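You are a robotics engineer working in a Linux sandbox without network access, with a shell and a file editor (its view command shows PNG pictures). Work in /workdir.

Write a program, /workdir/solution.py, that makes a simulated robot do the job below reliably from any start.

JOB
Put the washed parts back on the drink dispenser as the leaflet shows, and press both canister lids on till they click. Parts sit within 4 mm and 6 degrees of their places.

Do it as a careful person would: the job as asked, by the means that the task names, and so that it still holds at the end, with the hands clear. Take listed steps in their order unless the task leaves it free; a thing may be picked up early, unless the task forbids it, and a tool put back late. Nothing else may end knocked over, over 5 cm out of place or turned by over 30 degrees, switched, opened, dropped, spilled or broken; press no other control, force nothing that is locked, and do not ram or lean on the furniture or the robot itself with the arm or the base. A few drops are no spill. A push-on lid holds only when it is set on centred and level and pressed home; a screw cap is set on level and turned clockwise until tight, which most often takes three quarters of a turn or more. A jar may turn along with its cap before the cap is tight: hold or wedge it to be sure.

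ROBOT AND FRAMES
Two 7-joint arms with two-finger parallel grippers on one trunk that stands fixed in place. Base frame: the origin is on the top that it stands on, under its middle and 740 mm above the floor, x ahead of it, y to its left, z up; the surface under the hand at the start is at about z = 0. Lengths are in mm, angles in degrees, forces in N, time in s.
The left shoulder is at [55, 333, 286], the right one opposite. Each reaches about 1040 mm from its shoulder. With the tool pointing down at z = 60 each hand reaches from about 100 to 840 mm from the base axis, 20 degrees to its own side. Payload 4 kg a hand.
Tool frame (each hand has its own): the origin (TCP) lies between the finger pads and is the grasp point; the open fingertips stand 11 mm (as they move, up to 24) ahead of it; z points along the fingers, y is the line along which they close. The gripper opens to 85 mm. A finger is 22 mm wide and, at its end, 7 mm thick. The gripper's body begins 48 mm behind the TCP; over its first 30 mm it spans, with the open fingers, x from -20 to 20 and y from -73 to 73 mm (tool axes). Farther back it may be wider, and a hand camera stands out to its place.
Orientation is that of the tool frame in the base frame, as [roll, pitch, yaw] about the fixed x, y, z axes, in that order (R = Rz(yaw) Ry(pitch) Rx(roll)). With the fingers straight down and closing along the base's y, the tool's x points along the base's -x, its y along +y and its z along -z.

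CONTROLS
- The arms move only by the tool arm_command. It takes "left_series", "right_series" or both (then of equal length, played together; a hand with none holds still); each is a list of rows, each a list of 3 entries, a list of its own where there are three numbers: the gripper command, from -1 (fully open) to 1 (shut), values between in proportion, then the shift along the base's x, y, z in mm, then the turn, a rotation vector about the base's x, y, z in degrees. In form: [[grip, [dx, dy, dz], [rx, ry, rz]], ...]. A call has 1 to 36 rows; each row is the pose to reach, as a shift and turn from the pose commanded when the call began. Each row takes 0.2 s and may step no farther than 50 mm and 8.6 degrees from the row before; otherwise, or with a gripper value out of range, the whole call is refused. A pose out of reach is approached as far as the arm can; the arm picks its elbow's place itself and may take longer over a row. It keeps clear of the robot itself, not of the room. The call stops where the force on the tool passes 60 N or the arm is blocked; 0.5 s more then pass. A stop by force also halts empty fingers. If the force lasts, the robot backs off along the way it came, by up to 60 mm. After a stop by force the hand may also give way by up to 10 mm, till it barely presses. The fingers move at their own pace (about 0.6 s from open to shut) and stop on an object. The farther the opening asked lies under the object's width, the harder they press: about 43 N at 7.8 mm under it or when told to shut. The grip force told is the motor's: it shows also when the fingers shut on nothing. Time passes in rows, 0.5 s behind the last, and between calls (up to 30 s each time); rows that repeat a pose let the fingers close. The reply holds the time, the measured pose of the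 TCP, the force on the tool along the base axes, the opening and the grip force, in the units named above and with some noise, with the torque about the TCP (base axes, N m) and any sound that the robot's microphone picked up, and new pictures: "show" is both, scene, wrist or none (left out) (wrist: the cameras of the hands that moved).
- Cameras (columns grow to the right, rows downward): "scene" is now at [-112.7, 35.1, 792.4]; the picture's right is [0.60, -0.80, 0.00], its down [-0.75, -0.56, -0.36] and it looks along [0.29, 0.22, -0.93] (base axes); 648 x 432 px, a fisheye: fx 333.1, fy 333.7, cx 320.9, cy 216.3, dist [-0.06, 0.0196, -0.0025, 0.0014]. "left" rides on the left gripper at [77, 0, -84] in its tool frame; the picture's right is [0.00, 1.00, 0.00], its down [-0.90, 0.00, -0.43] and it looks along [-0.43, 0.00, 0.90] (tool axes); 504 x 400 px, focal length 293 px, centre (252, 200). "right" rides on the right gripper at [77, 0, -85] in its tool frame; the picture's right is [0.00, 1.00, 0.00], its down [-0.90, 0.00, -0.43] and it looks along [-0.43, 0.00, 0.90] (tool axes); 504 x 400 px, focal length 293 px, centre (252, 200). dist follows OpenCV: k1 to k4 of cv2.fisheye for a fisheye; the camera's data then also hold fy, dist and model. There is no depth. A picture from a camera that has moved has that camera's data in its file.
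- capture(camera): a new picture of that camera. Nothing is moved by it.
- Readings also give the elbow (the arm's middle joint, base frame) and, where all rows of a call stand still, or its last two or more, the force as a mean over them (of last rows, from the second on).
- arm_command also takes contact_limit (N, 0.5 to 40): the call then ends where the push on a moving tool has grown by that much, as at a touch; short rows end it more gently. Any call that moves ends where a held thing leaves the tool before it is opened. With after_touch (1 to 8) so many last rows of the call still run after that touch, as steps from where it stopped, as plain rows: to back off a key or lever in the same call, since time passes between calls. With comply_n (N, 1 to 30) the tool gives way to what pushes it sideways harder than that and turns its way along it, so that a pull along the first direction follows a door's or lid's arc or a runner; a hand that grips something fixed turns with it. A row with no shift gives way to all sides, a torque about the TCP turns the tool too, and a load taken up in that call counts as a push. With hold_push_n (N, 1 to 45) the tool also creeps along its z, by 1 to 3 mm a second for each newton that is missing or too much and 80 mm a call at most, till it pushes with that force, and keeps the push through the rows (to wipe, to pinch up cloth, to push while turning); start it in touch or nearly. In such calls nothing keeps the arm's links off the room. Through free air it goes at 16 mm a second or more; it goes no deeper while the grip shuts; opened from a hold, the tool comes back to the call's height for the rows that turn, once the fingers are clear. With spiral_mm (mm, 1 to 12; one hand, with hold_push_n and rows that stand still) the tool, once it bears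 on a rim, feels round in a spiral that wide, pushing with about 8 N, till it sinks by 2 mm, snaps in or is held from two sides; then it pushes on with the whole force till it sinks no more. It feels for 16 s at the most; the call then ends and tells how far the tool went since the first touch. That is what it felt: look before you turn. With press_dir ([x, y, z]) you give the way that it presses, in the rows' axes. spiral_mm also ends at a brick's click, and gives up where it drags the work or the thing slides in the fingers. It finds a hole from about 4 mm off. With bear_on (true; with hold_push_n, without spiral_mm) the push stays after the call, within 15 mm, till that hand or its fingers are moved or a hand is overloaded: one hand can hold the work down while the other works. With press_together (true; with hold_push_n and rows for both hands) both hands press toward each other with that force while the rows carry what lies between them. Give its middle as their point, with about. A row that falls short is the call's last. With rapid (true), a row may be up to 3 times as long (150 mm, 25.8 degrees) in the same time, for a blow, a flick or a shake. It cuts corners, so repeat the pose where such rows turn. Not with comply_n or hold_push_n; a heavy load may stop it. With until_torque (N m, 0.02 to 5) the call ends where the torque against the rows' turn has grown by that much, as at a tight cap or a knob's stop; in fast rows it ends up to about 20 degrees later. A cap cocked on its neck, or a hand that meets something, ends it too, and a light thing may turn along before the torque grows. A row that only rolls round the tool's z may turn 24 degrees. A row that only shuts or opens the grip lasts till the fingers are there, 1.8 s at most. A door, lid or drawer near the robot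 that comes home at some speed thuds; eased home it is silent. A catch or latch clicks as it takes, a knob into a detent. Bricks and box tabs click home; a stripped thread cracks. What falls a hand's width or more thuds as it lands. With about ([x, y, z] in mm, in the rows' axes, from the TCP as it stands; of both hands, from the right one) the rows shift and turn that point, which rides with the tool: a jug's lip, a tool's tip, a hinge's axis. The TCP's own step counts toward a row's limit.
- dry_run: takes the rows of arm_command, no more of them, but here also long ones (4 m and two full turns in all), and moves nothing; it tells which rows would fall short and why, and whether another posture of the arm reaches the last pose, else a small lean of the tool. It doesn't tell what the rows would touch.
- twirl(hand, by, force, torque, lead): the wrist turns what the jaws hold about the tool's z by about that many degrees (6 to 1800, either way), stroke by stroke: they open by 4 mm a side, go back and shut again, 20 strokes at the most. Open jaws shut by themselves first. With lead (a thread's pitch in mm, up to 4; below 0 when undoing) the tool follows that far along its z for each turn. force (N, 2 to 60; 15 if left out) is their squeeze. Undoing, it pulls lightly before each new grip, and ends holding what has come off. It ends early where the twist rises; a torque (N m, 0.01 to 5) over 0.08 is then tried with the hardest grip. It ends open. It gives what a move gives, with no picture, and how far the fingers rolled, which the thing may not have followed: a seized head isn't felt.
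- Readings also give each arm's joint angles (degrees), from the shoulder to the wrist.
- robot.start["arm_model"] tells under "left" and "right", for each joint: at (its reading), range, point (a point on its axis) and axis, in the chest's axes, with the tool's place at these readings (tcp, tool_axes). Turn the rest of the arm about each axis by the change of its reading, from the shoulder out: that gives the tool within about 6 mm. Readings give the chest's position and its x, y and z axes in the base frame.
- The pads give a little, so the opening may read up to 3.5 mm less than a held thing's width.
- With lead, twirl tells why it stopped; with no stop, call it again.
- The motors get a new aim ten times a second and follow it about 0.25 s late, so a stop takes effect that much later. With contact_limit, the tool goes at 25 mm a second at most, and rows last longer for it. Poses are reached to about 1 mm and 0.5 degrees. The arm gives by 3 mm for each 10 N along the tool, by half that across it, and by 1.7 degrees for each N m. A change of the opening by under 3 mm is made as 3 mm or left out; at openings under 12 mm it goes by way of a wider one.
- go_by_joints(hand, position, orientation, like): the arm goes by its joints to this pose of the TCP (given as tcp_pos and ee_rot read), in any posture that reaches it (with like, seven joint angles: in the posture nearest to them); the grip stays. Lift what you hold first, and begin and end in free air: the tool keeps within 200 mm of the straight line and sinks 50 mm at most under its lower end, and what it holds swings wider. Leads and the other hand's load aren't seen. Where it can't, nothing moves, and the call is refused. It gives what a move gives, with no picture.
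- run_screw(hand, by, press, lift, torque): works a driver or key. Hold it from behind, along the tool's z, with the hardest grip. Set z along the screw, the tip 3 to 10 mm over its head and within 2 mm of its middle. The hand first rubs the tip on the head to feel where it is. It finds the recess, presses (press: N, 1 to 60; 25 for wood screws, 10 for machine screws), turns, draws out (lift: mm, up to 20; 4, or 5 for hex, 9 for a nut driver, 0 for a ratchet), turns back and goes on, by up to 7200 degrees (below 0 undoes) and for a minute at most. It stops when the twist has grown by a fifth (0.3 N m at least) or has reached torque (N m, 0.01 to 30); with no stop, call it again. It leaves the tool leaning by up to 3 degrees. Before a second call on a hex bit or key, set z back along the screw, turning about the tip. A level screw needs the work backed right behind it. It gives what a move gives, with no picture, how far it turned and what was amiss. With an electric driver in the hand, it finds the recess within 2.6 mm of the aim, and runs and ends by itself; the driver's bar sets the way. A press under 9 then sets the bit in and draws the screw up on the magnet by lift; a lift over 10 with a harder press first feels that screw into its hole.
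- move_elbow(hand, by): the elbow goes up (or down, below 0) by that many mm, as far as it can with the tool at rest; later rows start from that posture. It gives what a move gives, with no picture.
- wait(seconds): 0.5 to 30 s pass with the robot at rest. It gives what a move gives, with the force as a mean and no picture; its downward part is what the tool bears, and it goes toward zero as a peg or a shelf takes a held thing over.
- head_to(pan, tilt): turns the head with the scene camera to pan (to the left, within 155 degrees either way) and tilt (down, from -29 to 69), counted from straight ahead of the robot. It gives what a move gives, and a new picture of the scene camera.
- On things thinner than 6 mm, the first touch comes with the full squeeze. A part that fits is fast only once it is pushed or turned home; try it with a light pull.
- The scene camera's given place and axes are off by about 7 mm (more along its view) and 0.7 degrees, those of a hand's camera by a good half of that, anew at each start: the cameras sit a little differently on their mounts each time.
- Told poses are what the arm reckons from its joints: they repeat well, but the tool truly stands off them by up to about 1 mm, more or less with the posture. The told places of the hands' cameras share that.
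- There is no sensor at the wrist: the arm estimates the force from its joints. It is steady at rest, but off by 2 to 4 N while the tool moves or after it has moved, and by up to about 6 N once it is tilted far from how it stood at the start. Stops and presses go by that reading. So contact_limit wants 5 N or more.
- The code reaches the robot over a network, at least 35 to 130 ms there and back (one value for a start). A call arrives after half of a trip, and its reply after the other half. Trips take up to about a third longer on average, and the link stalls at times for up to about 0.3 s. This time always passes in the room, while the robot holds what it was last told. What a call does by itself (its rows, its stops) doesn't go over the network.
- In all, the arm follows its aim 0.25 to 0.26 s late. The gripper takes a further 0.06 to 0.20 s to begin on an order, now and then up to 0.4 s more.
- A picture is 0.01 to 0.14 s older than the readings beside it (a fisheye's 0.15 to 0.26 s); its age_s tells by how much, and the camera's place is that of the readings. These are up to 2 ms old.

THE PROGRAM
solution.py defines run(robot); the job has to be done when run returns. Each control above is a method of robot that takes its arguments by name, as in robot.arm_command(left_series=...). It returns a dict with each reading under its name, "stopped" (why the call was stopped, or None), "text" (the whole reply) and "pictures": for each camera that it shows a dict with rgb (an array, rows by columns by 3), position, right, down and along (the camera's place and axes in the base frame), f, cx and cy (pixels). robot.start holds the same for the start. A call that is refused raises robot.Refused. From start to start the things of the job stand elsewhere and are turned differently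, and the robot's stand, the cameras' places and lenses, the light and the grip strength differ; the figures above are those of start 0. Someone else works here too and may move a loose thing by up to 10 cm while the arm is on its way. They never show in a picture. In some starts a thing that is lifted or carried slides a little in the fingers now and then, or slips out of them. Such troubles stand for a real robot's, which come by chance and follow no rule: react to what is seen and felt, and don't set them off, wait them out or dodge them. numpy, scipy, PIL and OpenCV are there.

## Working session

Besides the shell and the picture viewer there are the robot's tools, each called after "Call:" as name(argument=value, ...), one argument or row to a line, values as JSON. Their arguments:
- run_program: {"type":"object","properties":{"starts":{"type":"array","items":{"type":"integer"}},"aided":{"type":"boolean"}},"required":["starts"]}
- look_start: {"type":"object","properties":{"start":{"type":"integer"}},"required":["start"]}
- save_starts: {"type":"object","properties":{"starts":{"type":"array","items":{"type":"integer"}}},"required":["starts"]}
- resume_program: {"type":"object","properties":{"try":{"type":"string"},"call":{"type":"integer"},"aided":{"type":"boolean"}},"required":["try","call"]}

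Start 0 reads:
time: 0.0
left_tcp_pos: [310.1, 446.4, 431.3]
left_ee_rot: [-180.0, 0.0, -180.0]
left_wrist_force: [0.0, 0.0, 0.0]
left_torque: [0.0, 0.0, 0.0]
left_gripper_width: 85.2
left_grasp_force: 0.0
left_joint angles: [-57.9, -4.9, -28.5, 87.7, -2.4, 96.6, -150.8]
left_elbow: [34.2, 300.0, 705.0]
right_tcp_pos: [458.4, 41.2, 366.8]
right_ee_rot: [-180.0, 0.1, -179.9]
right_wrist_force: [0.0, 0.0, 0.0]
right_torque: [0.0, 0.0, 0.0]
right_gripper_width: 85.2
right_grasp_force: 0.1
right_joint angles: [41.4, 33.6, -3.4, 49.1, 1.9, 97.2, 136.1]
right_elbow: [237.9, -180.3, 635.8]
chest position: [-0.1, 0.1, 285.9]
chest axes: [[1.0, 0.0, 0.0], [0.0, 1.0, 0.0], [0.0, 0.0, 1.0]]
head pan, tilt: [36.7, 68.8]
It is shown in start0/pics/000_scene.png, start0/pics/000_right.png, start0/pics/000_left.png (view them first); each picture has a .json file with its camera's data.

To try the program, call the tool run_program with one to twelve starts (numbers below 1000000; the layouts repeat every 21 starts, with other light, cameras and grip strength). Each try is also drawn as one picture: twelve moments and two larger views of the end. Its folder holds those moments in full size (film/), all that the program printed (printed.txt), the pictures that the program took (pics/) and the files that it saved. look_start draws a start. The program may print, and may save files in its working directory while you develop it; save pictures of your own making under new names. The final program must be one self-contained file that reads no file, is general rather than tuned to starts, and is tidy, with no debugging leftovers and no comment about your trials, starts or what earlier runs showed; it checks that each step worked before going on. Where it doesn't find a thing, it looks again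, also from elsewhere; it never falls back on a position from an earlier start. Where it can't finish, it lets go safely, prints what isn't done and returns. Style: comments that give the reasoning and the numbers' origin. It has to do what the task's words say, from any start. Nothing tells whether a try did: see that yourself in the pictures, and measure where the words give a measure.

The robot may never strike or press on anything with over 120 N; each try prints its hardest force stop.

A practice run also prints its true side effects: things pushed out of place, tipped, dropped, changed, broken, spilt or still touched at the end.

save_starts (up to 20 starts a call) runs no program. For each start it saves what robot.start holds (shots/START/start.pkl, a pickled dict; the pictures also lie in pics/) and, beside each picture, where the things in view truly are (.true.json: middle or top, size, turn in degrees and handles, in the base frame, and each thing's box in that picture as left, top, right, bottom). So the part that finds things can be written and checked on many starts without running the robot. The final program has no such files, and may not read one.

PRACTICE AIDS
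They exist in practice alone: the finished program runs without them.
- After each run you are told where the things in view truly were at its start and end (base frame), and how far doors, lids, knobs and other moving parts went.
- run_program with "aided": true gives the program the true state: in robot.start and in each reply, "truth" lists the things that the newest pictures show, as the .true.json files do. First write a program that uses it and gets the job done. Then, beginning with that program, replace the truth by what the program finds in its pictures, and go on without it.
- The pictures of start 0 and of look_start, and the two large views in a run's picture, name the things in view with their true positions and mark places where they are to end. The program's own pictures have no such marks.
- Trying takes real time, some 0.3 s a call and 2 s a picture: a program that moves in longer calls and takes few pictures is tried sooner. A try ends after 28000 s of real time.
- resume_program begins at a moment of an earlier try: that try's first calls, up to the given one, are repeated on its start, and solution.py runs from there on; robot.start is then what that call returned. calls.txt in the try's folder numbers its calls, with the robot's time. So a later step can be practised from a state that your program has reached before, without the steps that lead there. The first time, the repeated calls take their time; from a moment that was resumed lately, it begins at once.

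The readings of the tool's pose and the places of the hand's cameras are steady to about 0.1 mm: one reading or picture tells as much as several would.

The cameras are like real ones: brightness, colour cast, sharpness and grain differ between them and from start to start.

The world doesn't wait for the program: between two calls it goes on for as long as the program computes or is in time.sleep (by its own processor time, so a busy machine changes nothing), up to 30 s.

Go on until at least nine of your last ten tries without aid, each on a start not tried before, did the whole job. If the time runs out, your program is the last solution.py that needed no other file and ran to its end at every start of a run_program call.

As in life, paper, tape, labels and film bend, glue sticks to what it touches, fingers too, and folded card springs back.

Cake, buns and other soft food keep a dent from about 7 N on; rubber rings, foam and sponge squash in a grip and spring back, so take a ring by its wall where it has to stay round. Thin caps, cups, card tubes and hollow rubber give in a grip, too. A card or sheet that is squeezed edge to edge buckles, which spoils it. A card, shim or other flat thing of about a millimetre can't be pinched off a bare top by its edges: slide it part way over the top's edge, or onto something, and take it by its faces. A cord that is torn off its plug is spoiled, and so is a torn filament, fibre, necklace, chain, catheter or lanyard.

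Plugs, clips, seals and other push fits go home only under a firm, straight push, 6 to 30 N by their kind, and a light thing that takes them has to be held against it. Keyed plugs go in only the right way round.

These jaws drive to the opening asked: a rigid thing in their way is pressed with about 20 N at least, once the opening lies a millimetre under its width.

```bash
cd /workdir; ls -laR . | head -50; cat start0/pics/*.json; nproc; free -g
```

```text
.:
total 16
drwxr-xr-x  4 agent agent 4096 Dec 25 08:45 .
drwxr-xr-x 22 root  root  4096 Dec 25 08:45 ..
drwxr-xr-x  2 agent agent 4096 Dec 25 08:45 pics
drwxr-xr-x  3 agent agent 4096 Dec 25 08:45 start0

./pics:
total 8
drwxr-xr-x 2 agent agent 4096 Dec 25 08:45 .
drwxr-xr-x 4 agent agent 4096 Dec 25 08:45 ..

./start0:
total 12
drwxr-xr-x 3 agent agent 4096 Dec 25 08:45 .
drwxr-xr-x 4 agent agent 4096 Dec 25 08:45 ..
drwxr-xr-x 2 agent agent 4096 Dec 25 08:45 pics

./start0/pics:
total 992
drwxr-xr-x 2 agent agent   4096 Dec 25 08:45 .
drwxr-xr-x 3 agent agent   4096 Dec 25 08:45 ..
-rw-r--r-- 1 agent agent    192 Jan  1  1970 000_left.json
-rw-r--r-- 1 agent agent 285678 Jan  1  1970 000_left.png
-rw-r--r-- 1 agent agent    190 Jan  1  1970 000_right.json
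-rw-r--r-- 1 agent agent 249814 Jan  1  1970 000_right.png
-rw-r--r-- 1 agent agent    269 Jan  1  1970 000_scene.json
-rw-r--r-- 1 agent agent 456032 Jan  1  1970 000_scene.png
{"position": [232.4, 445.3, 515.8], "right": [-0.003, 1.0, -0.0001], "down": [0.9023, 0.0028, 0.4309], "along": [0.4309, 0.0012, -0.9023], "f": 293.3, "cx": 252.0, "cy": 200.0, "age_s": 0.023}{"position": [380.9, 40.5, 451.9], "right": [-0.0045, 1.0, 0.0002], "down": [0.9019, 0.004, 0.4319], "along": [0.4319, 0.0022, -0.9019], "f": 293.3, "cx": 252.0, "cy": 200.0, "age_s": 0.026}{"position": [-112.7, 35.1, 792.4], "right": [0.5969, -0.8023, 0.0], "down": [-0.7478, -0.5564, -0.3624], "along": [0.2907, 0.2163, -0.932], "f": 333.1, "cx": 320.9, "cy": 216.3, "fy": 333.7, "dist": [-0.06, 0.0196, -0.0025, 0.0014], "model": "fisheye", "age_s": 0.223}2
               total        used        free      shared  buff/cache   available
Mem:               3           0           3           0           0           3
Swap:              0           0           0
```

View /workdir/start0/pics/000_scene.png

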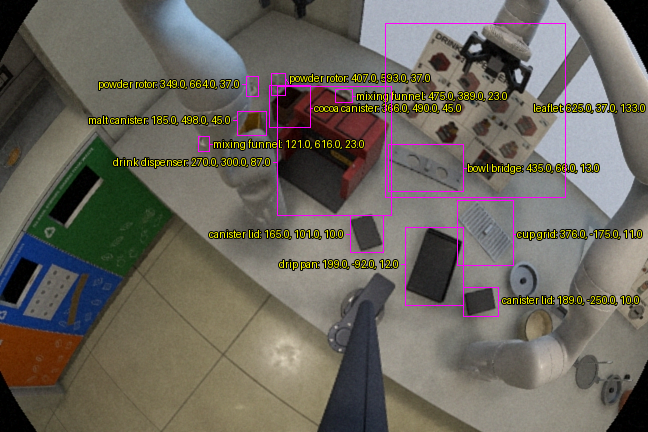

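View /workdir/start0/pics/000_right.png

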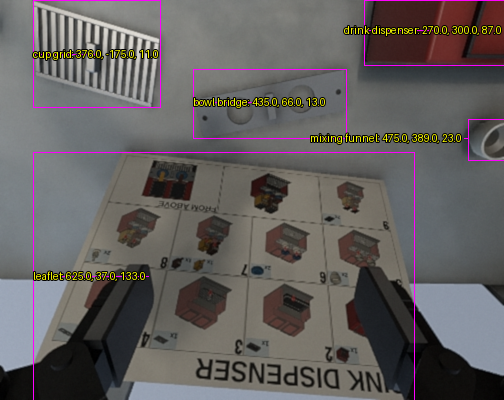

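View /workdir/start0/pics/000_left.png

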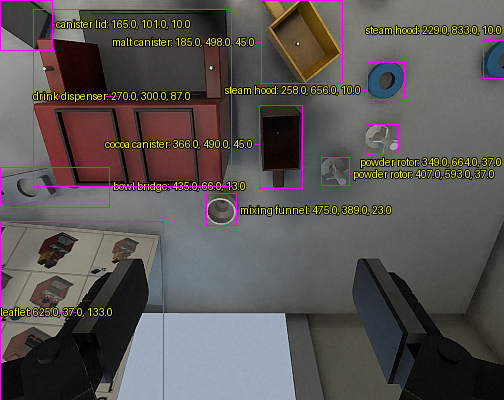

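Call:
save_starts(
  starts=[0,1,2,3,4,5,6,7,8,9,10,11,12,13,14,15,16,17,18,19],
)

```text
shots/0: start.pkl, pics/000_scene.true.json, pics/000_right.true.json, pics/000_left.true.json
shots/1: start.pkl, pics/000_scene.true.json, pics/000_right.true.json, pics/000_left.true.json
shots/2: start.pkl, pics/000_scene.true.json, pics/000_right.true.json, pics/000_left.true.json
shots/3: start.pkl, pics/000_scene.true.json, pics/000_right.true.json, pics/000_left.true.json
shots/4: start.pkl, pics/000_scene.true.json, pics/000_right.true.json, pics/000_left.true.json
shots/5: start.pkl, pics/000_scene.true.json, pics/000_right.true.json, pics/000_left.true.json
shots/6: start.pkl, pics/000_scene.true.json, pics/000_right.true.json, pics/000_left.true.json
shots/7: start.pkl, pics/000_scene.true.json, pics/000_right.true.json, pics/000_left.true.json
shots/8: start.pkl, pics/000_scene.true.json, pics/000_right.true.json, pics/000_left.true.json
shots/9: start.pkl, pics/000_scene.true.json, pics/000_right.true.json, pics/000_left.true.json
shots/10: start.pkl, pics/000_scene.true.json, pics/000_right.true.json, pics/000_left.true.json
shots/11: start.pkl, pics/000_scene.true.json, pics/000_right.true.json, pics/000_left.true.json
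shots/12: start.pkl, pics/000_scene.true.json, pics/000_right.true.json, pics/000_left.true.json
shots/13: start.pkl, pics/000_scene.true.json, pics/000_right.true.json, pics/000_left.true.json
shots/14: start.pkl, pics/000_scene.true.json, pics/000_right.true.json, pics/000_left.true.json
shots/15: start.pkl, pics/000_scene.true.json, pics/000_right.true.json, pics/000_left.true.json
shots/16: start.pkl, pics/000_scene.true.json, pics/000_right.true.json, pics/000_left.true.json
shots/17: start.pkl, pics/000_scene.true.json, pics/000_right.true.json, pics/000_left.true.json
shots/18: start.pkl, pics/000_scene.true.json, pics/000_right.true.json, pics/000_left.true.json
shots/19: start.pkl, pics/000_scene.true.json, pics/000_right.true.json, pics/000_left.true.json
```

Call:
look_start(
  start=1,
)

```text
time: 0.0
left_tcp_pos: [353.9, 126.2, 403.6]
left_ee_rot: [-179.9, 0.0, -180.0]
left_wrist_force: [0.0, 0.0, 0.0]
left_torque: [0.0, 0.0, 0.0]
left_gripper_width: 85.3
left_grasp_force: 0.0
left_joint angles: [15.0, 7.0, -22.7, 81.8, 2.6, 91.7, 142.5]
left_elbow: [109.1, 322.9, 704.1]
right_tcp_pos: [345.0, -150.0, 442.3]
right_ee_rot: [180.0, 0.0, 180.0]
right_wrist_force: [0.0, 0.0, 0.0]
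right_torque: [0.0, 0.0, 0.0]
right_gripper_width: 85.3
right_grasp_force: 0.0
right_joint angles: [32.4, 3.6, 0.4, 78.0, 0.0, 98.5, 148.0]
right_elbow: [85.2, -320.0, 706.0]
chest position: [-0.0, -0.1, 285.8]
chest axes: [[1.0, 0.0, 0.0], [0.0, 1.0, 0.0], [0.0, 0.0, 1.0]]
head pan, tilt: [-6.0, 63.8]
pictures: runs/002_start1/pics/000_scene.png, runs/002_start1/pics/000_right.png, runs/002_start1/pics/000_left.png
```

```bash
cd /workdir; ls -R shots/0 runs; cat shots/0/pics/000_scene.true.json; echo; cat shots/0/pics/000_left.true.json; echo; python3 -c "
import pickle
d=pickle.load(open('shots/0/start.pkl','rb'))
for k,v in d.items():
    if k!='pictures': print(k,v)
    else: print({a:list(b) for a,b in v.items()})
"; python3 -c "import cv2,scipy,numpy,sys;print(cv2.__version__,scipy.__version__,numpy.__version__,sys.version)"; pip list 2>/dev/null; which gcc g++ cc
```

```text
runs:
002_start1

runs/002_start1:
pics

runs/002_start1/pics:
000_left.json
000_left.png
000_right.json
000_right.png
000_scene.json
000_scene.png

shots/0:
pics
start.pkl

shots/0/pics:
000_left.json
000_left.png
000_left.true.json
000_right.json
000_right.png
000_right.true.json
000_scene.json
000_scene.png
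000_scene.true.json
{"time_s": 0.0, "things": [{"name": "drip pan", "centre": [199.0, -92.0, 12.0], "size": [172.0, 102.0, 24.0], "yaw": 12.0, "tilt": 0, "foot_top_z": [0.0, 24.0], "box": [405, 227, 463, 305]}, {"name": "cup grid", "centre": [376.0, -175.0, 11.0], "size": [162.0, 92.0, 21.0], "yaw": -105.0, "tilt": 0, "foot_top_z": [0.0, 21.0], "box": [457, 200, 513, 265]}, {"name": "bowl bridge", "centre": [435.0, 66.0, 13.0], "size": [216.0, 56.0, 26.0], "yaw": 101.0, "tilt": 0, "foot_top_z": [0.0, 26.0], "box": [388, 144, 463, 191]}, {"name": "mixing funnel", "centre": [475.0, 389.0, 23.0], "size": [54.0, 54.0, 46.0], "yaw": -139.0, "tilt": 0, "foot_top_z": [0.0, 46.0], "box": [335, 89, 352, 102]}, {"name": "steam hood", "centre": [229.0, 833.0, 10.0], "size": [54.0, 54.0, 20.0], "yaw": -103.0, "tilt": 0, "foot_top_z": [0.0, 20.0]}, {"name": "cocoa canister", "centre": [366.0, 490.0, 45.0], "size": [58.0, 138.0, 90.0], "yaw": 93.0, "tilt": 0, "foot_top_z": [0.0, 90.0], "box": [269, 85, 310, 127]}, {"name": "powder rotor", "centre": [349.0, 664.0, 37.0], "size": [42.0, 42.0, 73.0], "yaw": 2.0, "tilt": 0, "foot_top_z": [0.0, 73.0], "box": [246, 76, 258, 96]}, {"name": "mixing funnel", "centre": [121.0, 616.0, 23.0], "size": [54.0, 54.0, 46.0], "yaw": -30.0, "tilt": 0, "foot_top_z": [0.0, 46.0], "box": [198, 136, 209, 151]}, {"name": "steam hood", "centre": [258.0, 656.0, 10.0], "size": [54.0, 54.0, 20.0], "yaw": -124.0, "tilt": 0, "foot_top_z": [0.0, 20.0]}, {"name": "malt canister", "centre": [185.0, 498.0, 45.0], "size": [58.0, 138.0, 90.0], "yaw": -52.0, "tilt": 0, "foot_top_z": [0.0, 90.0], "box": [237, 111, 266, 135]}, {"name": "powder rotor", "centre": [407.0, 593.0, 37.0], "size": [42.0, 42.0, 73.0], "yaw": 117.0, "tilt": 0, "foot_top_z": [0.0, 73.0], "box": [271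, 73, 285, 95]}, {"name": "canister lid", "centre": [165.0, 101.0, 10.0], "size": [58.0, 84.0, 19.0], "yaw": -37.0, "tilt": 0, "foot_top_z": [0.0, 19.0], "box": [350, 215, 383, 252]}, {"name": "canister lid", "centre": [189.0, -250.0, 10.0], "size": [58.0, 84.0, 19.0], "yaw": 43.0, "tilt": 0, "foot_top_z": [0.0, 19.0], "box": [463, 287, 498, 316]}, {"name": "leaflet", "centre": [625.0, 37.0, 133.0], "size": [420.0, 193.0, 265.0], "yaw": -96.0, "tilt": 0, "foot_top_z": [0.0, 265.0], "box": [385, 23, 565, 197]}, {"name": "drink dispenser", "centre": [270.0, 300.0, 87.0], "size": [216.0, 218.0, 173.0], "yaw": -90.0, "tilt": 0, "foot_top_z": [0.0, 173.0], "box": [277, 86, 391, 215]}]}
{"time_s": 0.0, "things": [{"name": "drip pan", "centre": [199.0, -92.0, 12.0], "size": [172.0, 102.0, 24.0], "yaw": 12.0, "tilt": 0, "foot_top_z": [0.0, 24.0]}, {"name": "cup grid", "centre": [376.0, -175.0, 11.0], "size": [162.0, 92.0, 21.0], "yaw": -105.0, "tilt": 0, "foot_top_z": [0.0, 21.0]}, {"name": "bowl bridge", "centre": [435.0, 66.0, 13.0], "size": [216.0, 56.0, 26.0], "yaw": 101.0, "tilt": 0, "foot_top_z": [0.0, 26.0], "box": [0, 167, 109, 207]}, {"name": "mixing funnel", "centre": [475.0, 389.0, 23.0], "size": [54.0, 54.0, 46.0], "yaw": -139.0, "tilt": 0, "foot_top_z": [0.0, 46.0], "box": [206, 193, 236, 225]}, {"name": "steam hood", "centre": [229.0, 833.0, 10.0], "size": [54.0, 54.0, 20.0], "yaw": -103.0, "tilt": 0, "foot_top_z": [0.0, 20.0], "box": [483, 40, 504, 78]}, {"name": "cocoa canister", "centre": [366.0, 490.0, 45.0], "size": [58.0, 138.0, 90.0], "yaw": 93.0, "tilt": 0, "foot_top_z": [0.0, 90.0], "box": [259, 105, 302, 188]}, {"name": "powder rotor", "centre": [349.0, 664.0, 37.0], "size": [42.0, 42.0, 73.0], "yaw": 2.0, "tilt": 0, "foot_top_z": [0.0, 73.0], "box": [365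, 124, 398, 153]}, {"name": "mixing funnel", "centre": [121.0, 616.0, 23.0], "size": [54.0, 54.0, 46.0], "yaw": -30.0, "tilt": 0, "foot_top_z": [0.0, 46.0]}, {"name": "steam hood", "centre": [258.0, 656.0, 10.0], "size": [54.0, 54.0, 20.0], "yaw": -124.0, "tilt": 0, "foot_top_z": [0.0, 20.0], "box": [367, 62, 404, 99]}, {"name": "malt canister", "centre": [185.0, 498.0, 45.0], "size": [58.0, 138.0, 90.0], "yaw": -52.0, "tilt": 0, "foot_top_z": [0.0, 90.0], "box": [261, 0, 342, 83]}, {"name": "powder rotor", "centre": [407.0, 593.0, 37.0], "size": [42.0, 42.0, 73.0], "yaw": 117.0, "tilt": 0, "foot_top_z": [0.0, 73.0], "box": [321, 157, 349, 185]}, {"name": "canister lid", "centre": [165.0, 101.0, 10.0], "size": [58.0, 84.0, 19.0], "yaw": -37.0, "tilt": 0, "foot_top_z": [0.0, 19.0], "box": [0, 0, 52, 50]}, {"name": "canister lid", "centre": [189.0, -250.0, 10.0], "size": [58.0, 84.0, 19.0], "yaw": 43.0, "tilt": 0, "foot_top_z": [0.0, 19.0]}, {"name": "leaflet", "centre": [625.0, 37.0, 133.0], "size": [420.0, 193.0, 265.0], "yaw": -96.0, "tilt": 0, "foot_top_z": [0.0, 265.0], "box": [0, 221, 163, 400]}, {"name": "drink dispenser", "centre": [270.0, 300.0, 87.0], "size": [216.0, 218.0, 173.0], "yaw": -90.0, "tilt": 0, "foot_top_z": [0.0, 173.0], "box": [33, 9, 231, 186]}]}
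stopped None
text time: 0.0
left_tcp_pos: [310.1, 446.4, 431.3]
left_ee_rot: [-180.0, 0.0, -180.0]
left_wrist_force: [0.0, 0.0, 0.0]
left_torque: [0.0, 0.0, 0.0]
left_gripper_width: 85.2
left_grasp_force: 0.0
left_joint angles: [-57.9, -4.9, -28.5, 87.7, -2.4, 96.6, -150.8]
left_elbow: [34.2, 300.0, 705.0]
right_tcp_pos: [458.4, 41.2, 366.8]
right_ee_rot: [-180.0, 0.1, -179.9]
right_wrist_force: [0.0, 0.0, 0.0]
right_torque: [0.0, 0.0, 0.0]
right_gripper_width: 85.2
right_grasp_force: 0.1
right_joint angles: [41.4, 33.6, -3.4, 49.1, 1.9, 97.2, 136.1]
right_elbow: [237.9, -180.3, 635.8]
chest position: [-0.1, 0.1, 285.9]
chest axes: [[1.0, 0.0, 0.0], [0.0, 1.0, 0.0], [0.0, 0.0, 1.0]]
head pan, tilt: [36.7, 68.8]
time 0.0
left_tcp_pos [310.1, 446.4, 431.3]
left_ee_rot [-180.0, 0.0, -180.0]
left_wrist_force [0.0, 0.0, 0.0]
left_torque [0.0, 0.0, 0.0]
left_gripper_width 85.2
left_grasp_force 0.0
left_joint angles [-57.9, -4.9, -28.5, 87.7, -2.4, 96.6, -150.8]
left_elbow [34.2, 300.0, 705.0]
right_tcp_pos [458.4, 41.2, 366.8]
right_ee_rot [-180.0, 0.1, -179.9]
right_wrist_force [0.0, 0.0, 0.0]
right_torque [0.0, 0.0, 0.0]
right_gripper_width 85.2
right_grasp_force 0.1
right_joint angles [41.4, 33.6, -3.4, 49.1, 1.9, 97.2, 136.1]
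right_elbow [237.9, -180.3, 635.8]
chest position [-0.1, 0.1, 285.9]
chest axes [[1.0, 0.0, 0.0], [0.0, 1.0, 0.0], [0.0, 0.0, 1.0]]
head pan, tilt [36.7, 68.8]
{'scene': ['position', 'right', 'down', 'along', 'f', 'cx', 'cy', 'fy', 'dist', 'model', 'age_s', 'rgb'], 'right': ['position', 'right', 'down', 'along', 'f', 'cx', 'cy', 'age_s', 'rgb'], 'left': ['position', 'right', 'down', 'along', 'f', 'cx', 'cy', 'age_s', 'rgb']}
arm_model {'left': {'at': [-57.9, -4.92, -28.53, 87.69, -2.38, 96.62, -150.8], 'range': [[-175.0, 175.0], [-126.0, 126.0], [-175.0, 175.0], [2.0, 145.0], [-175.0, 175.0], [-117.0, 117.0], [-175.0, 175.0]], 'point': [[60.0, 330.0, -128.3], [55.4, 332.9, 0.0], [40.5, 321.0, 209.6], [34.0, 300.1, 419.0], [217.9, 395.6, 442.8], [309.8, 446.7, 455.0], [310.0, 446.5, 287.6]], 'axis': [[0.0, 0.0, -1.0], [-0.8471, 0.5314, 0.0], [-0.0456, -0.0726, 0.9963], [-0.4914, 0.87, 0.041], [0.8672, 0.4844, 0.1154], [-0.4876, 0.8731, -0.0002], [0.0002, -0.0002, -1.0]], 'slides': [False, False, False, False, False, False, False], 'tcp': [310.0, 446.5, 145.5], 'tool_axes': [[-1.0, 0.0002, -0.0002], [0.0002, 1.0, -0.0002], [0.0002, -0.0002, -1.0]]}, 'right': {'at': [41.38, 33.65, -3.38, 49.13, 1.93, 97.21, 136.12], 'range': [[-175.0, 175.0], [-126.0, 126.0], [-175.0, 175.0], [2.0, 145.0], [-175.0, 175.0], [-117.0, 117.0], [-175.0, 175.0]], 'point': [[60.0, -330.0, -128.3], [63.6, -334.0, 0.0], [155.2, -261.8, 175.2], [238.2, -180.1, 350.5], [382.6, -32.1, 377.1], [458.2, 41.0, 390.5], [458.2, 41.1, 223.0]], 'axis': [[0.0, 0.0, 1.0], [-0.6611, 0.7503, 0.0], [-0.4157, -0.3663, -0.8325], [-0.6967, 0.7166, 0.0327], [-0.7141, -0.6886, -0.1264], [-0.6941, 0.7199, -0.0008], [-0.0011, 0.0, 1.0]], 'slides': [False, False, False, False, False, False, False], 'tcp': [458.4, 41.2, 81.0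], 'tool_axes': [[-1.0, -0.0013, -0.0011], [-0.0013, 1.0, 0.0], [0.0011, 0.0, -1.0]]}}
4.12.0 1.16.1 2.3.5 3.13.15 (main, Aug  5 2026, 12:25:43) [GCC 15.3.0]which: no gcc in (/usr/local/sbin:/usr/local/bin:/usr/sbin:/usr/bin:/sbin:/bin)
which: no g++ in (/usr/local/sbin:/usr/local/bin:/usr/sbin:/usr/bin:/sbin:/bin)
which: no cc in (/usr/local/sbin:/usr/local/bin:/usr/sbin:/usr/bin:/sbin:/bin)
```

View /workdir/runs/002_start1/pics/000_scene.png

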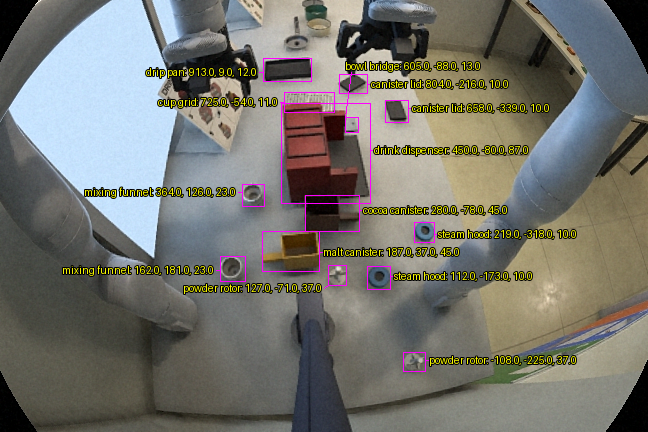

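Call:
save_starts(
  starts=[20,21,22,23,24,25,26,27,28,29,30,31,32,33,34,35,36,37,38,39],
)

```text
shots/20: start.pkl, pics/000_scene.true.json, pics/000_right.true.json, pics/000_left.true.json
shots/21: start.pkl, pics/000_scene.true.json, pics/000_right.true.json, pics/000_left.true.json
shots/22: start.pkl, pics/000_scene.true.json, pics/000_right.true.json, pics/000_left.true.json
shots/23: start.pkl, pics/000_scene.true.json, pics/000_right.true.json, pics/000_left.true.json
shots/24: start.pkl, pics/000_scene.true.json, pics/000_right.true.json, pics/000_left.true.json
shots/25: start.pkl, pics/000_scene.true.json, pics/000_right.true.json, pics/000_left.true.json
shots/26: start.pkl, pics/000_scene.true.json, pics/000_right.true.json, pics/000_left.true.json
shots/27: start.pkl, pics/000_scene.true.json, pics/000_right.true.json, pics/000_left.true.json
shots/28: start.pkl, pics/000_scene.true.json, pics/000_right.true.json, pics/000_left.true.json
shots/29: start.pkl, pics/000_scene.true.json, pics/000_right.true.json, pics/000_left.true.json
shots/30: start.pkl, pics/000_scene.true.json, pics/000_right.true.json, pics/000_left.true.json
shots/31: start.pkl, pics/000_scene.true.json, pics/000_right.true.json, pics/000_left.true.json
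shots/32: start.pkl, pics/000_scene.true.json, pics/000_right.true.json, pics/000_left.true.json
shots/33: start.pkl, pics/000_scene.true.json, pics/000_right.true.json, pics/000_left.true.json
shots/34: start.pkl, pics/000_scene.true.json, pics/000_right.true.json, pics/000_left.true.json
shots/35: start.pkl, pics/000_scene.true.json, pics/000_right.true.json, pics/000_left.true.json
shots/36: start.pkl, pics/000_scene.true.json, pics/000_right.true.json, pics/000_left.true.json
shots/37: start.pkl, pics/000_scene.true.json, pics/000_right.true.json, pics/000_left.true.json
shots/38: start.pkl, pics/000_scene.true.json, pics/000_right.true.json, pics/000_left.true.json
shots/39: start.pkl, pics/000_scene.true.json, pics/000_right.true.json, pics/000_left.true.json
```

```bash
cd /workdir; cat > /tmp/l.py <<'E'
import json,pickle,glob
for s in range(0,24):
    try: d=pickle.load(open(f'shots/{s}/start.pkl','rb'))
    except: continue
    t=json.load(open(f'shots/{s}/pics/000_scene.true.json'))
    print('==',s,d['left_tcp_pos'],d['right_tcp_pos'],d['head pan, tilt'],d['chest position'], d['pictures']['scene']['position'],d['pictures']['scene']['f'],d['pictures']['left']['f'])
    print('; '.join(f"{x['name'].split()[0][:3]}{x['name'].split()[-1][:4]} {x['centre'][0]:.0f},{x['centre'][1]:.0f},{x['centre'][2]:.0f} y{x['yaw']:.0f}" + ('' if x['tilt']==0 else f" T{x['tilt']}") for x in t['things']))
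E
python3 /tmp/l.py; python3 - <<'E'
import json,collections
c=collections.defaultdict(set)
for s in range(40):
    t=json.load(open(f'/workdir/shots/{s}/pics/000_scene.true.json'))
    for x in t['things']: c[x['name']].add(tuple(x['size']))
for k,v in c.items(): print(k,v)
E
```

```text
== 0 [310.1, 446.4, 431.3] [458.4, 41.2, 366.8] [36.7, 68.8] [-0.1, 0.1, 285.9] [-112.7   35.1  792.4] 333.1 293.3
dripan 199,-92,12 y12; cupgrid 376,-175,11 y-105; bowbrid 435,66,13 y101; mixfunn 475,389,23 y-139; stehood 229,833,10 y-103; coccani 366,490,45 y93; powroto 349,664,37 y2; mixfunn 121,616,23 y-30; stehood 258,656,10 y-124; malcani 185,498,45 y-52; powroto 407,593,37 y117; canlid 165,101,10 y-37; canlid 189,-250,10 y43; lealeaf 625,37,133 y-96; dridisp 270,300,87 y-90
== 1 [353.9, 126.2, 403.6] [345.0, -150.0, 442.3] [-6.0, 63.8] [-0.0, -0.1, 285.8] [-94.6  -6.8 797.8] 333.1 293.3
dripan 913,9,12 y90; cupgrid 725,-54,11 y80; bowbrid 605,-88,13 y92; mixfunn 162,181,23 y87; stehood 112,-173,10 y179; coccani 280,-78,45 y-4; powroto 127,-71,37 y-85; mixfunn 364,126,23 y106; stehood 219,-318,10 y150; malcani 187,37,45 y-179; powroto -108,-225,37 y-166; canlid 658,-339,10 y-91; canlid 804,-216,10 y36; dridisp 450,-80,87 y0
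== 2 [355.5, 485.6, 375.9] [370.6, 64.3, 409.4] [31.7, 49.4] [0.1, -0.1, 285.8] [-89.4  43.5 816.6] 333.1 293.3
dripan 203,-80,12 y-31; cupgrid 190,132,11 y16; bowbrid 452,263,13 y-91; mixfunn 406,551,23 y-13; stehood -11,677,10 y98; coccani 238,522,45 y-81; powroto 495,695,37 y25; mixfunn 185,864,23 y88; stehood -9,412,10 y83; malcani 285,641,45 y-103; powroto 360,794,37 y58; canlid 456,65,10 y68; canlid 371,-51,10 y49; dridisp 270,350,87 y-90; lealeaf 644,18,133 y-92
== 3 [346.4, 418.9, 437.0] [373.0, 48.6, 348.1] [22.6, 44.9] [0.1, -0.1, 285.8] [-79.5  33.4 823.2] 333.1 293.3
dripan 303,250,12 y1; cupgrid 330,376,11 y-3; bowbrid 302,484,13 y2; stehood 177,815,10 y131; coccani 302,809,45 y-93; mixfunn 428,1019,23 y-9; stehood 91,1029,10 y-79; malcani 505,888,45 y56; powroto 156,936,37 y17; canlid 486,195,10 y-37; canlid 111,139,10 y-134; tiflid 365,2,10 y-90; medtin 263,-95,24 y-90; tifhand 358,-165,21 y-90; dridisp 320,650,87 y-90; deetin 263,-232,28 y-90
== 4 [62.5, 676.0, 430.0] [369.6, 70.3, 347.0] [59.1, 63.2] [-0.0, -0.1, 285.7] [-125.8   57.1  798.5] 333.1 293.3
dripan 250,208,12 y5; cupgrid 298,337,11 y-4; bowbrid 259,442,13 y-4; mixfunn 317,1074,23 y105; stehood 509,914,10 y147; coccani 63,835,45 y-156; powroto 234,811,37 y-20; mixfunn 267,983,23 y-132; stehood 485,706,10 y41; malcani 37,620,45 y30; powroto 124,1123,37 y156; canlid 234,89,10 y-93; canlid 183,-26,10 y-80; tiflid 315,-48,10 y-90; lealeaf 516,374,133 y-91; medtin 213,-145,24 y-90
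== 5 [67.8, 680.1, 386.8] [373.5, 41.5, 356.4] [55.1, 65.7] [0.0, -0.0, 285.7] [-123.9   51.8  795.6] 333.1 293.3
dripan 298,-50,12 y0; cupgrid 186,75,11 y-9; bowbrid 325,190,13 y-1; mixfunn 68,753,23 y140; stehood 199,733,10 y98; coccani 321,522,45 y91; powroto 395,606,37 y-152; mixfunn 510,597,23 y-165; stehood 292,831,10 y-33; malcani 233,614,45 y-95; powroto 393,711,37 y171; canlid 464,63,10 y-125; canlid 245,-184,10 y-132; lealeaf 687,69,133 y-96; dridisp 320,350,87 y-90
== 6 [297.7, 455.0, 445.6] [374.3, 38.1, 325.5] [45.6, 65.2] [-0.1, -0.0, 286.0] [-115.3   45.6  796.1] 333.1 293.3
dripan 182,-30,12 y8; cupgrid 141,139,11 y-138; bowbrid 439,23,13 y-85; mixfunn 546,670,23 y-69; stehood 292,683,10 y-44; coccani 381,554,45 y-80; powroto 550,852,37 y-128; mixfunn 280,867,23 y123; stehood 232,554,10 y161; malcani 127,802,45 y-96; powroto 437,743,37 y80; canlid 366,-174,10 y113; canlid 78,-208,10 y86; lealeaf 649,12,133 y-98; dridisp 320,350,87 y-90
== 7 [436.4, 450.2, 377.0] [374.5, 40.4, 325.5] [26.0, 47.8] [0.0, 0.1, 285.7] [-84.2  37.  818.8] 333.1 293.3
dripan 214,173,12 y-6; cupgrid 228,319,11 y-3; bowbrid 224,430,13 y172; mixfunn 503,861,23 y-43; coccani 233,941,45 y153; powroto 236,1082,37 y56; mixfunn 52,832,23 y-100; malcani 461,612,45 y3; powroto 101,1031,37 y-128; canlid 412,166,10 y-91; canlid 153,31,10 y-100; tiflid 315,-48,10 y-90; dridisp 270,600,87 y-90; lealeaf 654,349,133 y-90; medtin 213,-145,24 y-90; tifhand 308,-215,21 y-90
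== 8 [61.8, 677.0, 358.4] [376.7, 1.8, 325.8] [29.1, 38.4] [-0.1, 0.0, 285.7] [-79.3  45.  833.4] 333.1 293.3
dripan 298,250,12 y0; cupgrid 360,383,11 y-6; bowbrid 324,492,13 y1; mixfunn 517,744,23 y-57; stehood 107,896,10 y173; coccani 573,916,45 y57; powroto 275,829,37 y104; mixfunn 285,1037,23 y-146; stehood 379,1170,10 y64; malcani 343,911,45 y-83; powroto 84,744,37 y-108; canlid 456,208,10 y-147; canlid 231,111,10 y143; tiflid 365,2,10 y-90; medtin 263,-95,24 y-90; tifhand 358,-165,21 y-90
== 9 [67.1, 680.5, 412.0] [374.9, 27.8, 324.3] [31.5, 46.7] [-0.0, 0.0, 286.0] [-87.1  44.6 820.5] 333.1 293.3
dripan 258,-70,12 y14; cupgrid 232,71,11 y1; bowbrid 343,193,13 y-2; mixfunn 310,744,23 y163; stehood 495,546,10 y155; coccani 263,512,45 y-95; powroto 232,873,37 y156; mixfunn 85,609,23 y-123; stehood 202,787,10 y132; malcani 289,605,45 y-98; powroto 582,568,37 y62; canlid 436,-39,10 y-87; canlid 422,-146,10 y82; lealeaf 630,-10,133 y-85; dridisp 320,350,87 y-90
== 10 [317.9, 332.0, 453.6] [456.6, 54.9, 361.6] [20.4, 61.1] [0.3, -0.1, 285.9] [-95.   24.3 801. ] 333.1 293.3
dripan 298,-150,12 y0; cupgrid 296,-22,11 y-2; bowbrid 402,90,13 y2; mixfunn 157,705,23 y65; stehood 563,366,10 y99; coccani 258,415,45 y-91; powroto 517,587,37 y113; mixfunn 304,763,23 y89; stehood 170,510,10 y-162; malcani 294,572,45 y155; powroto 397,708,37 y-177; canlid 462,-15,10 y57; canlid 118,-147,10 y-106; dridisp 320,250,87 y-90; lealeaf 662,-71,133 y-89
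== 11 [62.0, 676.6, 385.9] [375.8, 16.1, 324.8] [60.8, 44.8] [-0.1, 0.3, 285.9] [-117.4   76.2  823.4] 333.1 293.3
dripan 235,219,12 y-11; cupgrid 227,372,11 y1; bowbrid 345,481,13 y-174; mixfunn 598,874,23 y-43; stehood 107,848,10 y-26; coccani 306,819,45 y-82; mixfunn 257,1020,23 y64; malcani 88,651,45 y-92; powroto 461,1110,37 y91; canlid 131,81,10 y22; canlid 438,318,10 y-26; tiflid 365,2,10 y-90; medtin 263,-95,24 y-90; tifhand 358,-165,21 y-90; deetin 263,-232,28 y-90; lealeaf 632,265,133 y-84
== 12 [62.1, 676.6, 430.6] [452.4, 82.2, 325.3] [35.7, 64.7] [-0.1, 0.0, 285.9] [-107.5   37.6  796.8] 333.1 293.3
dripan 208,137,12 y60; cupgrid 131,-70,11 y-77; bowbrid 285,296,13 y2; mixfunn 524,783,23 y-24; stehood 72,661,10 y-80; coccani 242,665,45 y-92; powroto 318,853,37 y-163; mixfunn 491,636,23 y-57; stehood 277,937,10 y30; malcani 236,758,45 y-78; powroto 425,746,37 y-88; canlid 399,-10,10 y26; canlid 426,146,10 y-105; lealeaf 603,149,133 y-92; tiflid 315,-148,10 y-90
== 13 [431.7, 460.4, 388.8] [459.4, 23.8, 361.9] [39.9, 45.3] [0.1, 0.0, 285.6] [-93.3  55.8 822.7] 333.1 293.3
dripan 217,-55,12 y-2; cupgrid 232,67,11 y4; bowbrid 295,172,13 y-3; mixfunn 270,816,23 y86; stehood 21,540,10 y158; coccani 284,545,45 y-94; powroto 516,427,37 y-175; mixfunn 367,786,23 y-174; stehood 56,757,10 y-179; malcani 456,715,45 y-171; powroto 314,682,37 y-74; canlid 354,-168,10 y-7; canlid 197,-231,10 y-150; lealeaf 591,50,133 y-103; dridisp 270,350,87 y-90
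== 14 [62.1, 676.8, 351.9] [376.3, 4.2, 325.0] [40.1, 68.8] [0.1, 0.1, 285.7] [-114.9   37.9  792.4] 333.1 293.3
dripan 198,-130,12 y-92; cupgrid 249,61,11 y11; bowbrid 315,182,13 y0; mixfunn 49,613,23 y33; stehood 398,574,10 y14; coccani 589,511,45 y92; powroto 248,788,37 y-30; mixfunn 367,779,23 y-63; malcani 189,588,45 y-69; powroto 520,645,37 y114; canlid 459,50,10 y114; canlid 468,-121,10 y-55; lealeaf 674,42,133 y-83; dridisp 320,350,87 y-90; tiflid 365,-298,10 y-90
== 15 [171.8, 661.8, 401.4] [459.2, 28.1, 391.1] [21.1, 55.2] [0.1, 0.0, 285.6] [-88.6  27.5 808.4] 333.1 293.3
dripan 447,86,12 y-92; cupgrid 293,178,11 y0; bowbrid 342,285,13 y4; mixfunn 172,624,23 y-4; stehood 140,480,10 y-133; coccani 511,714,45 y-87; powroto 111,809,37 y-144; mixfunn 457,974,23 y19; stehood 285,984,10 y-9; malcani 317,736,45 y-128; powroto 407,613,37 y138; canlid 163,97,10 y7; canlid 425,-88,10 y-100; lealeaf 641,67,133 y-97; dridisp 320,450,87 y-90
== 16 [62.5, 677.3, 449.3] [373.5, 45.6, 359.6] [69.5, 68.8] [-0.1, 0.1, 285.9] [-139.4   55.1  792.4] 333.1 293.3
dripan 220,222,12 y-11; cupgrid 271,376,11 y5; bowbrid 296,490,13 y3; mixfunn 88,761,23 y148; stehood 409,1078,10 y-10; coccani 479,890,45 y-106; powroto 166,931,37 y37; mixfunn 605,888,23 y27; stehood 317,1081,10 y6; malcani 306,884,45 y-91; canlid 456,184,10 y146; canlid 151,61,10 y24; tiflid 365,2,10 y-90; medtin 263,-95,24 y-90; tifhand 358,-165,21 y-90
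== 17 [168.9, 662.8, 373.1] [372.2, 57.1, 349.1] [34.4, 62.0] [0.1, 0.1, 285.5] [-103.8   38.6  799.9] 333.1 293.3
dripan 248,-50,12 y0; cupgrid 262,79,11 y0; bowbrid 335,180,13 y0; mixfunn 298,776,23 y-58; stehood 470,527,10 y-158; coccani 195,510,45 y84; powroto 421,865,37 y179; mixfunn 60,867,23 y-33; stehood 75,580,10 y84; malcani 251,628,45 y-95; powroto 399,729,37 y172; canlid 273,-179,10 y-2; canlid 67,-106,10 y8; lealeaf 599,88,133 y-79; dridisp 270,350,87 y-90
== 18 [326.5, 434.2, 442.9] [375.3, 28.0, 357.5] [38.5, 68.7] [0.2, 0.2, 285.8] [-112.8   37.6  789. ] 333.1 293.3
dripan 405,-138,12 y-73; cupgrid 411,49,11 y178; bowbrid 364,144,13 y-178; mixfunn 234,804,23 y18; stehood 64,566,10 y-141; coccani 298,516,45 y-121; powroto 590,455,37 y142; stehood 366,629,10 y60; malcani 498,668,45 y-144; powroto 507,489,37 y169; canlid 218,44,10 y160; canlid 214,-258,10 y-17; lealeaf 615,-15,133 y-91; dridisp 320,300,87 y-90
== 19 [62.0, 677.5, 402.8] [457.9, 40.6, 377.3] [38.6, 62.2] [-0.2, -0.0, 286.0] [-106.9   42.4  799.6] 333.1 293.3
dripan 188,184,12 y15; cupgrid 262,339,11 y1; bowbrid 112,511,13 y88; mixfunn 527,695,23 y78; stehood 241,935,10 y-79; coccani 533,842,45 y121; powroto 316,1010,37 y79; stehood 106,953,10 y-128; malcani 278,828,45 y87; powroto 216,738,37 y-92; canlid 468,271,10 y-102; canlid 237,2,10 y124; tiflid 365,-98,10 y-90; lealeaf 686,244,133 y-91
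== 20 [61.7, 675.6, 352.9] [370.0, 69.0, 415.1] [20.0, 63.5] [-0.1, 0.0, 285.7] [-97.9  22.7 798.1] 333.1 293.3
dripan 209,-88,12 y-5; cupgrid 150,38,11 y0; bowbrid 258,141,13 y1; mixfunn 19,595,23 y150; stehood 446,745,10 y108; coccani 87,474,45 y96; powroto 478,397,37 y-34; mixfunn 283,734,23 y148; stehood 311,848,10 y140; malcani 302,516,45 y-42; powroto 175,639,37 y2; canlid 386,-167,10 y4; canlid 19,-199,10 y84; lealeaf 564,65,133 y-92; dridisp 270,300,87 y-90
== 21 [348.7, 534.7, 373.6] [453.4, 74.6, 348.6] [12.8, 68.8] [-0.0, -0.1, 285.9] [-102.6   13.   792.3] 333.1 293.3
dripan 199,-92,12 y12; cupgrid 376,-175,11 y-105; bowbrid 435,66,13 y101; mixfunn 475,389,23 y-139; stehood 229,833,10 y-103; coccani 366,490,45 y93; powroto 349,664,37 y2; mixfunn 121,616,23 y-30; stehood 258,656,10 y-124; malcani 185,498,45 y-52; powroto 407,593,37 y117; canlid 165,101,10 y-37; canlid 189,-250,10 y43; lealeaf 625,37,133 y-96; dridisp 270,300,87 y-90
== 22 [346.2, 146.2, 446.9] [323.4, -191.7, 412.6] [-22.0, 56.6] [0.0, 0.1, 285.8] [-90.5 -28.1 806.7] 333.1 293.3
dripan 913,9,12 y90; cupgrid 725,-53,11 y80; bowbrid 605,-88,13 y92; mixfunn 162,182,23 y87; stehood 113,-173,10 y179; coccani 280,-77,45 y-4; powroto 127,-71,37 y-85; mixfunn 364,126,23 y106; stehood 219,-318,10 y150; malcani 187,37,45 y-179; powroto -108,-225,37 y-166; canlid 658,-339,10 y-90; canlid 804,-216,10 y36; dridisp 450,-80,87 y0
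== 23 [318.7, 331.7, 416.3] [453.9, 72.7, 367.7] [17.4, 68.8] [0.1, -0.0, 285.9] [-103.8   17.6  792.4] 333.1 293.3
dripan 203,-80,12 y-31; cupgrid 190,132,11 y16; bowbrid 452,263,13 y-91; mixfunn 406,551,23 y-13; stehood -11,677,10 y98; coccani 238,522,45 y-81; powroto 495,695,37 y25; stehood -9,412,10 y83; malcani 285,641,45 y-103; powroto 360,794,37 y58; canlid 456,65,10 y68; canlid 371,-51,10 y49; dridisp 270,350,87 y-90; lealeaf 644,18,133 y-92
drip pan {(172.0, 102.0, 24.0)}
cup grid {(162.0, 92.0, 21.0)}
bowl bridge {(216.0, 56.0, 26.0)}
mixing funnel {(54.0, 54.0, 46.0)}
steam hood {(54.0, 54.0, 20.0)}
cocoa canister {(58.0, 138.0, 90.0)}
powder rotor {(42.0, 42.0, 73.0)}
malt canister {(58.0, 138.0, 90.0)}
canister lid {(58.0, 84.0, 19.0)}
leaflet {(420.0, 193.0, 265.0)}
drink dispenser {(216.0, 218.0, 173.0)}
tiffin lid {(108.0, 108.0, 20.0)}
medium tiffin tin {(105.0, 105.0, 48.0)}
tiffin handle {(160.0, 22.0, 41.0)}
deep tiffin tin {(105.0, 105.0, 56.0)}
```

```bash
cd /workdir; mkdir -p v; cat > mont.py <<'E'
import sys,cv2,numpy as np
def mont(files,out,cols=3,scale=1.0,labels=None):
    ims=[cv2.imread(f) if isinstance(f,str) else f for f in files]
    h=max(i.shape[0] for i in ims);w=max(i.shape[1] for i in ims)
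    rows=(len(ims)+cols-1)//cols
    M=np.zeros((rows*h,cols*w,3),np.uint8)
    for k,i in enumerate(ims):
        i=i.copy()
        lab=labels[k] if labels else (files[k].split('/')[-1] if isinstance(files[k],str) else str(k))
        cv2.putText(i,str(lab),(5,18),0,0.55,(0,255,255),1)
        M[k//cols*h:k//cols*h+i.shape[0],k%cols*w:k%cols*w+i.shape[1]]=i
    if scale!=1: M=cv2.resize(M,None,fx=scale,fy=scale,interpolation=cv2.INTER_AREA if scale<1 else cv2.INTER_CUBIC)
    cv2.imwrite(out,M)
if __name__=='__main__':
    mont(sys.argv[4:],sys.argv[1],int(sys.argv[2]),float(sys.argv[3]))
E
python3 -c "
from mont import mont
mont([f'shots/{s}/pics/000_scene.png' for s in range(0,9)],'v/m1.png',3,1,list(range(0,9)))
mont([f'shots/{s}/pics/000_scene.png' for s in range(9,21)],'v/m2.png',3,1,list(range(9,21)))
"
```

```text
(no output)
```

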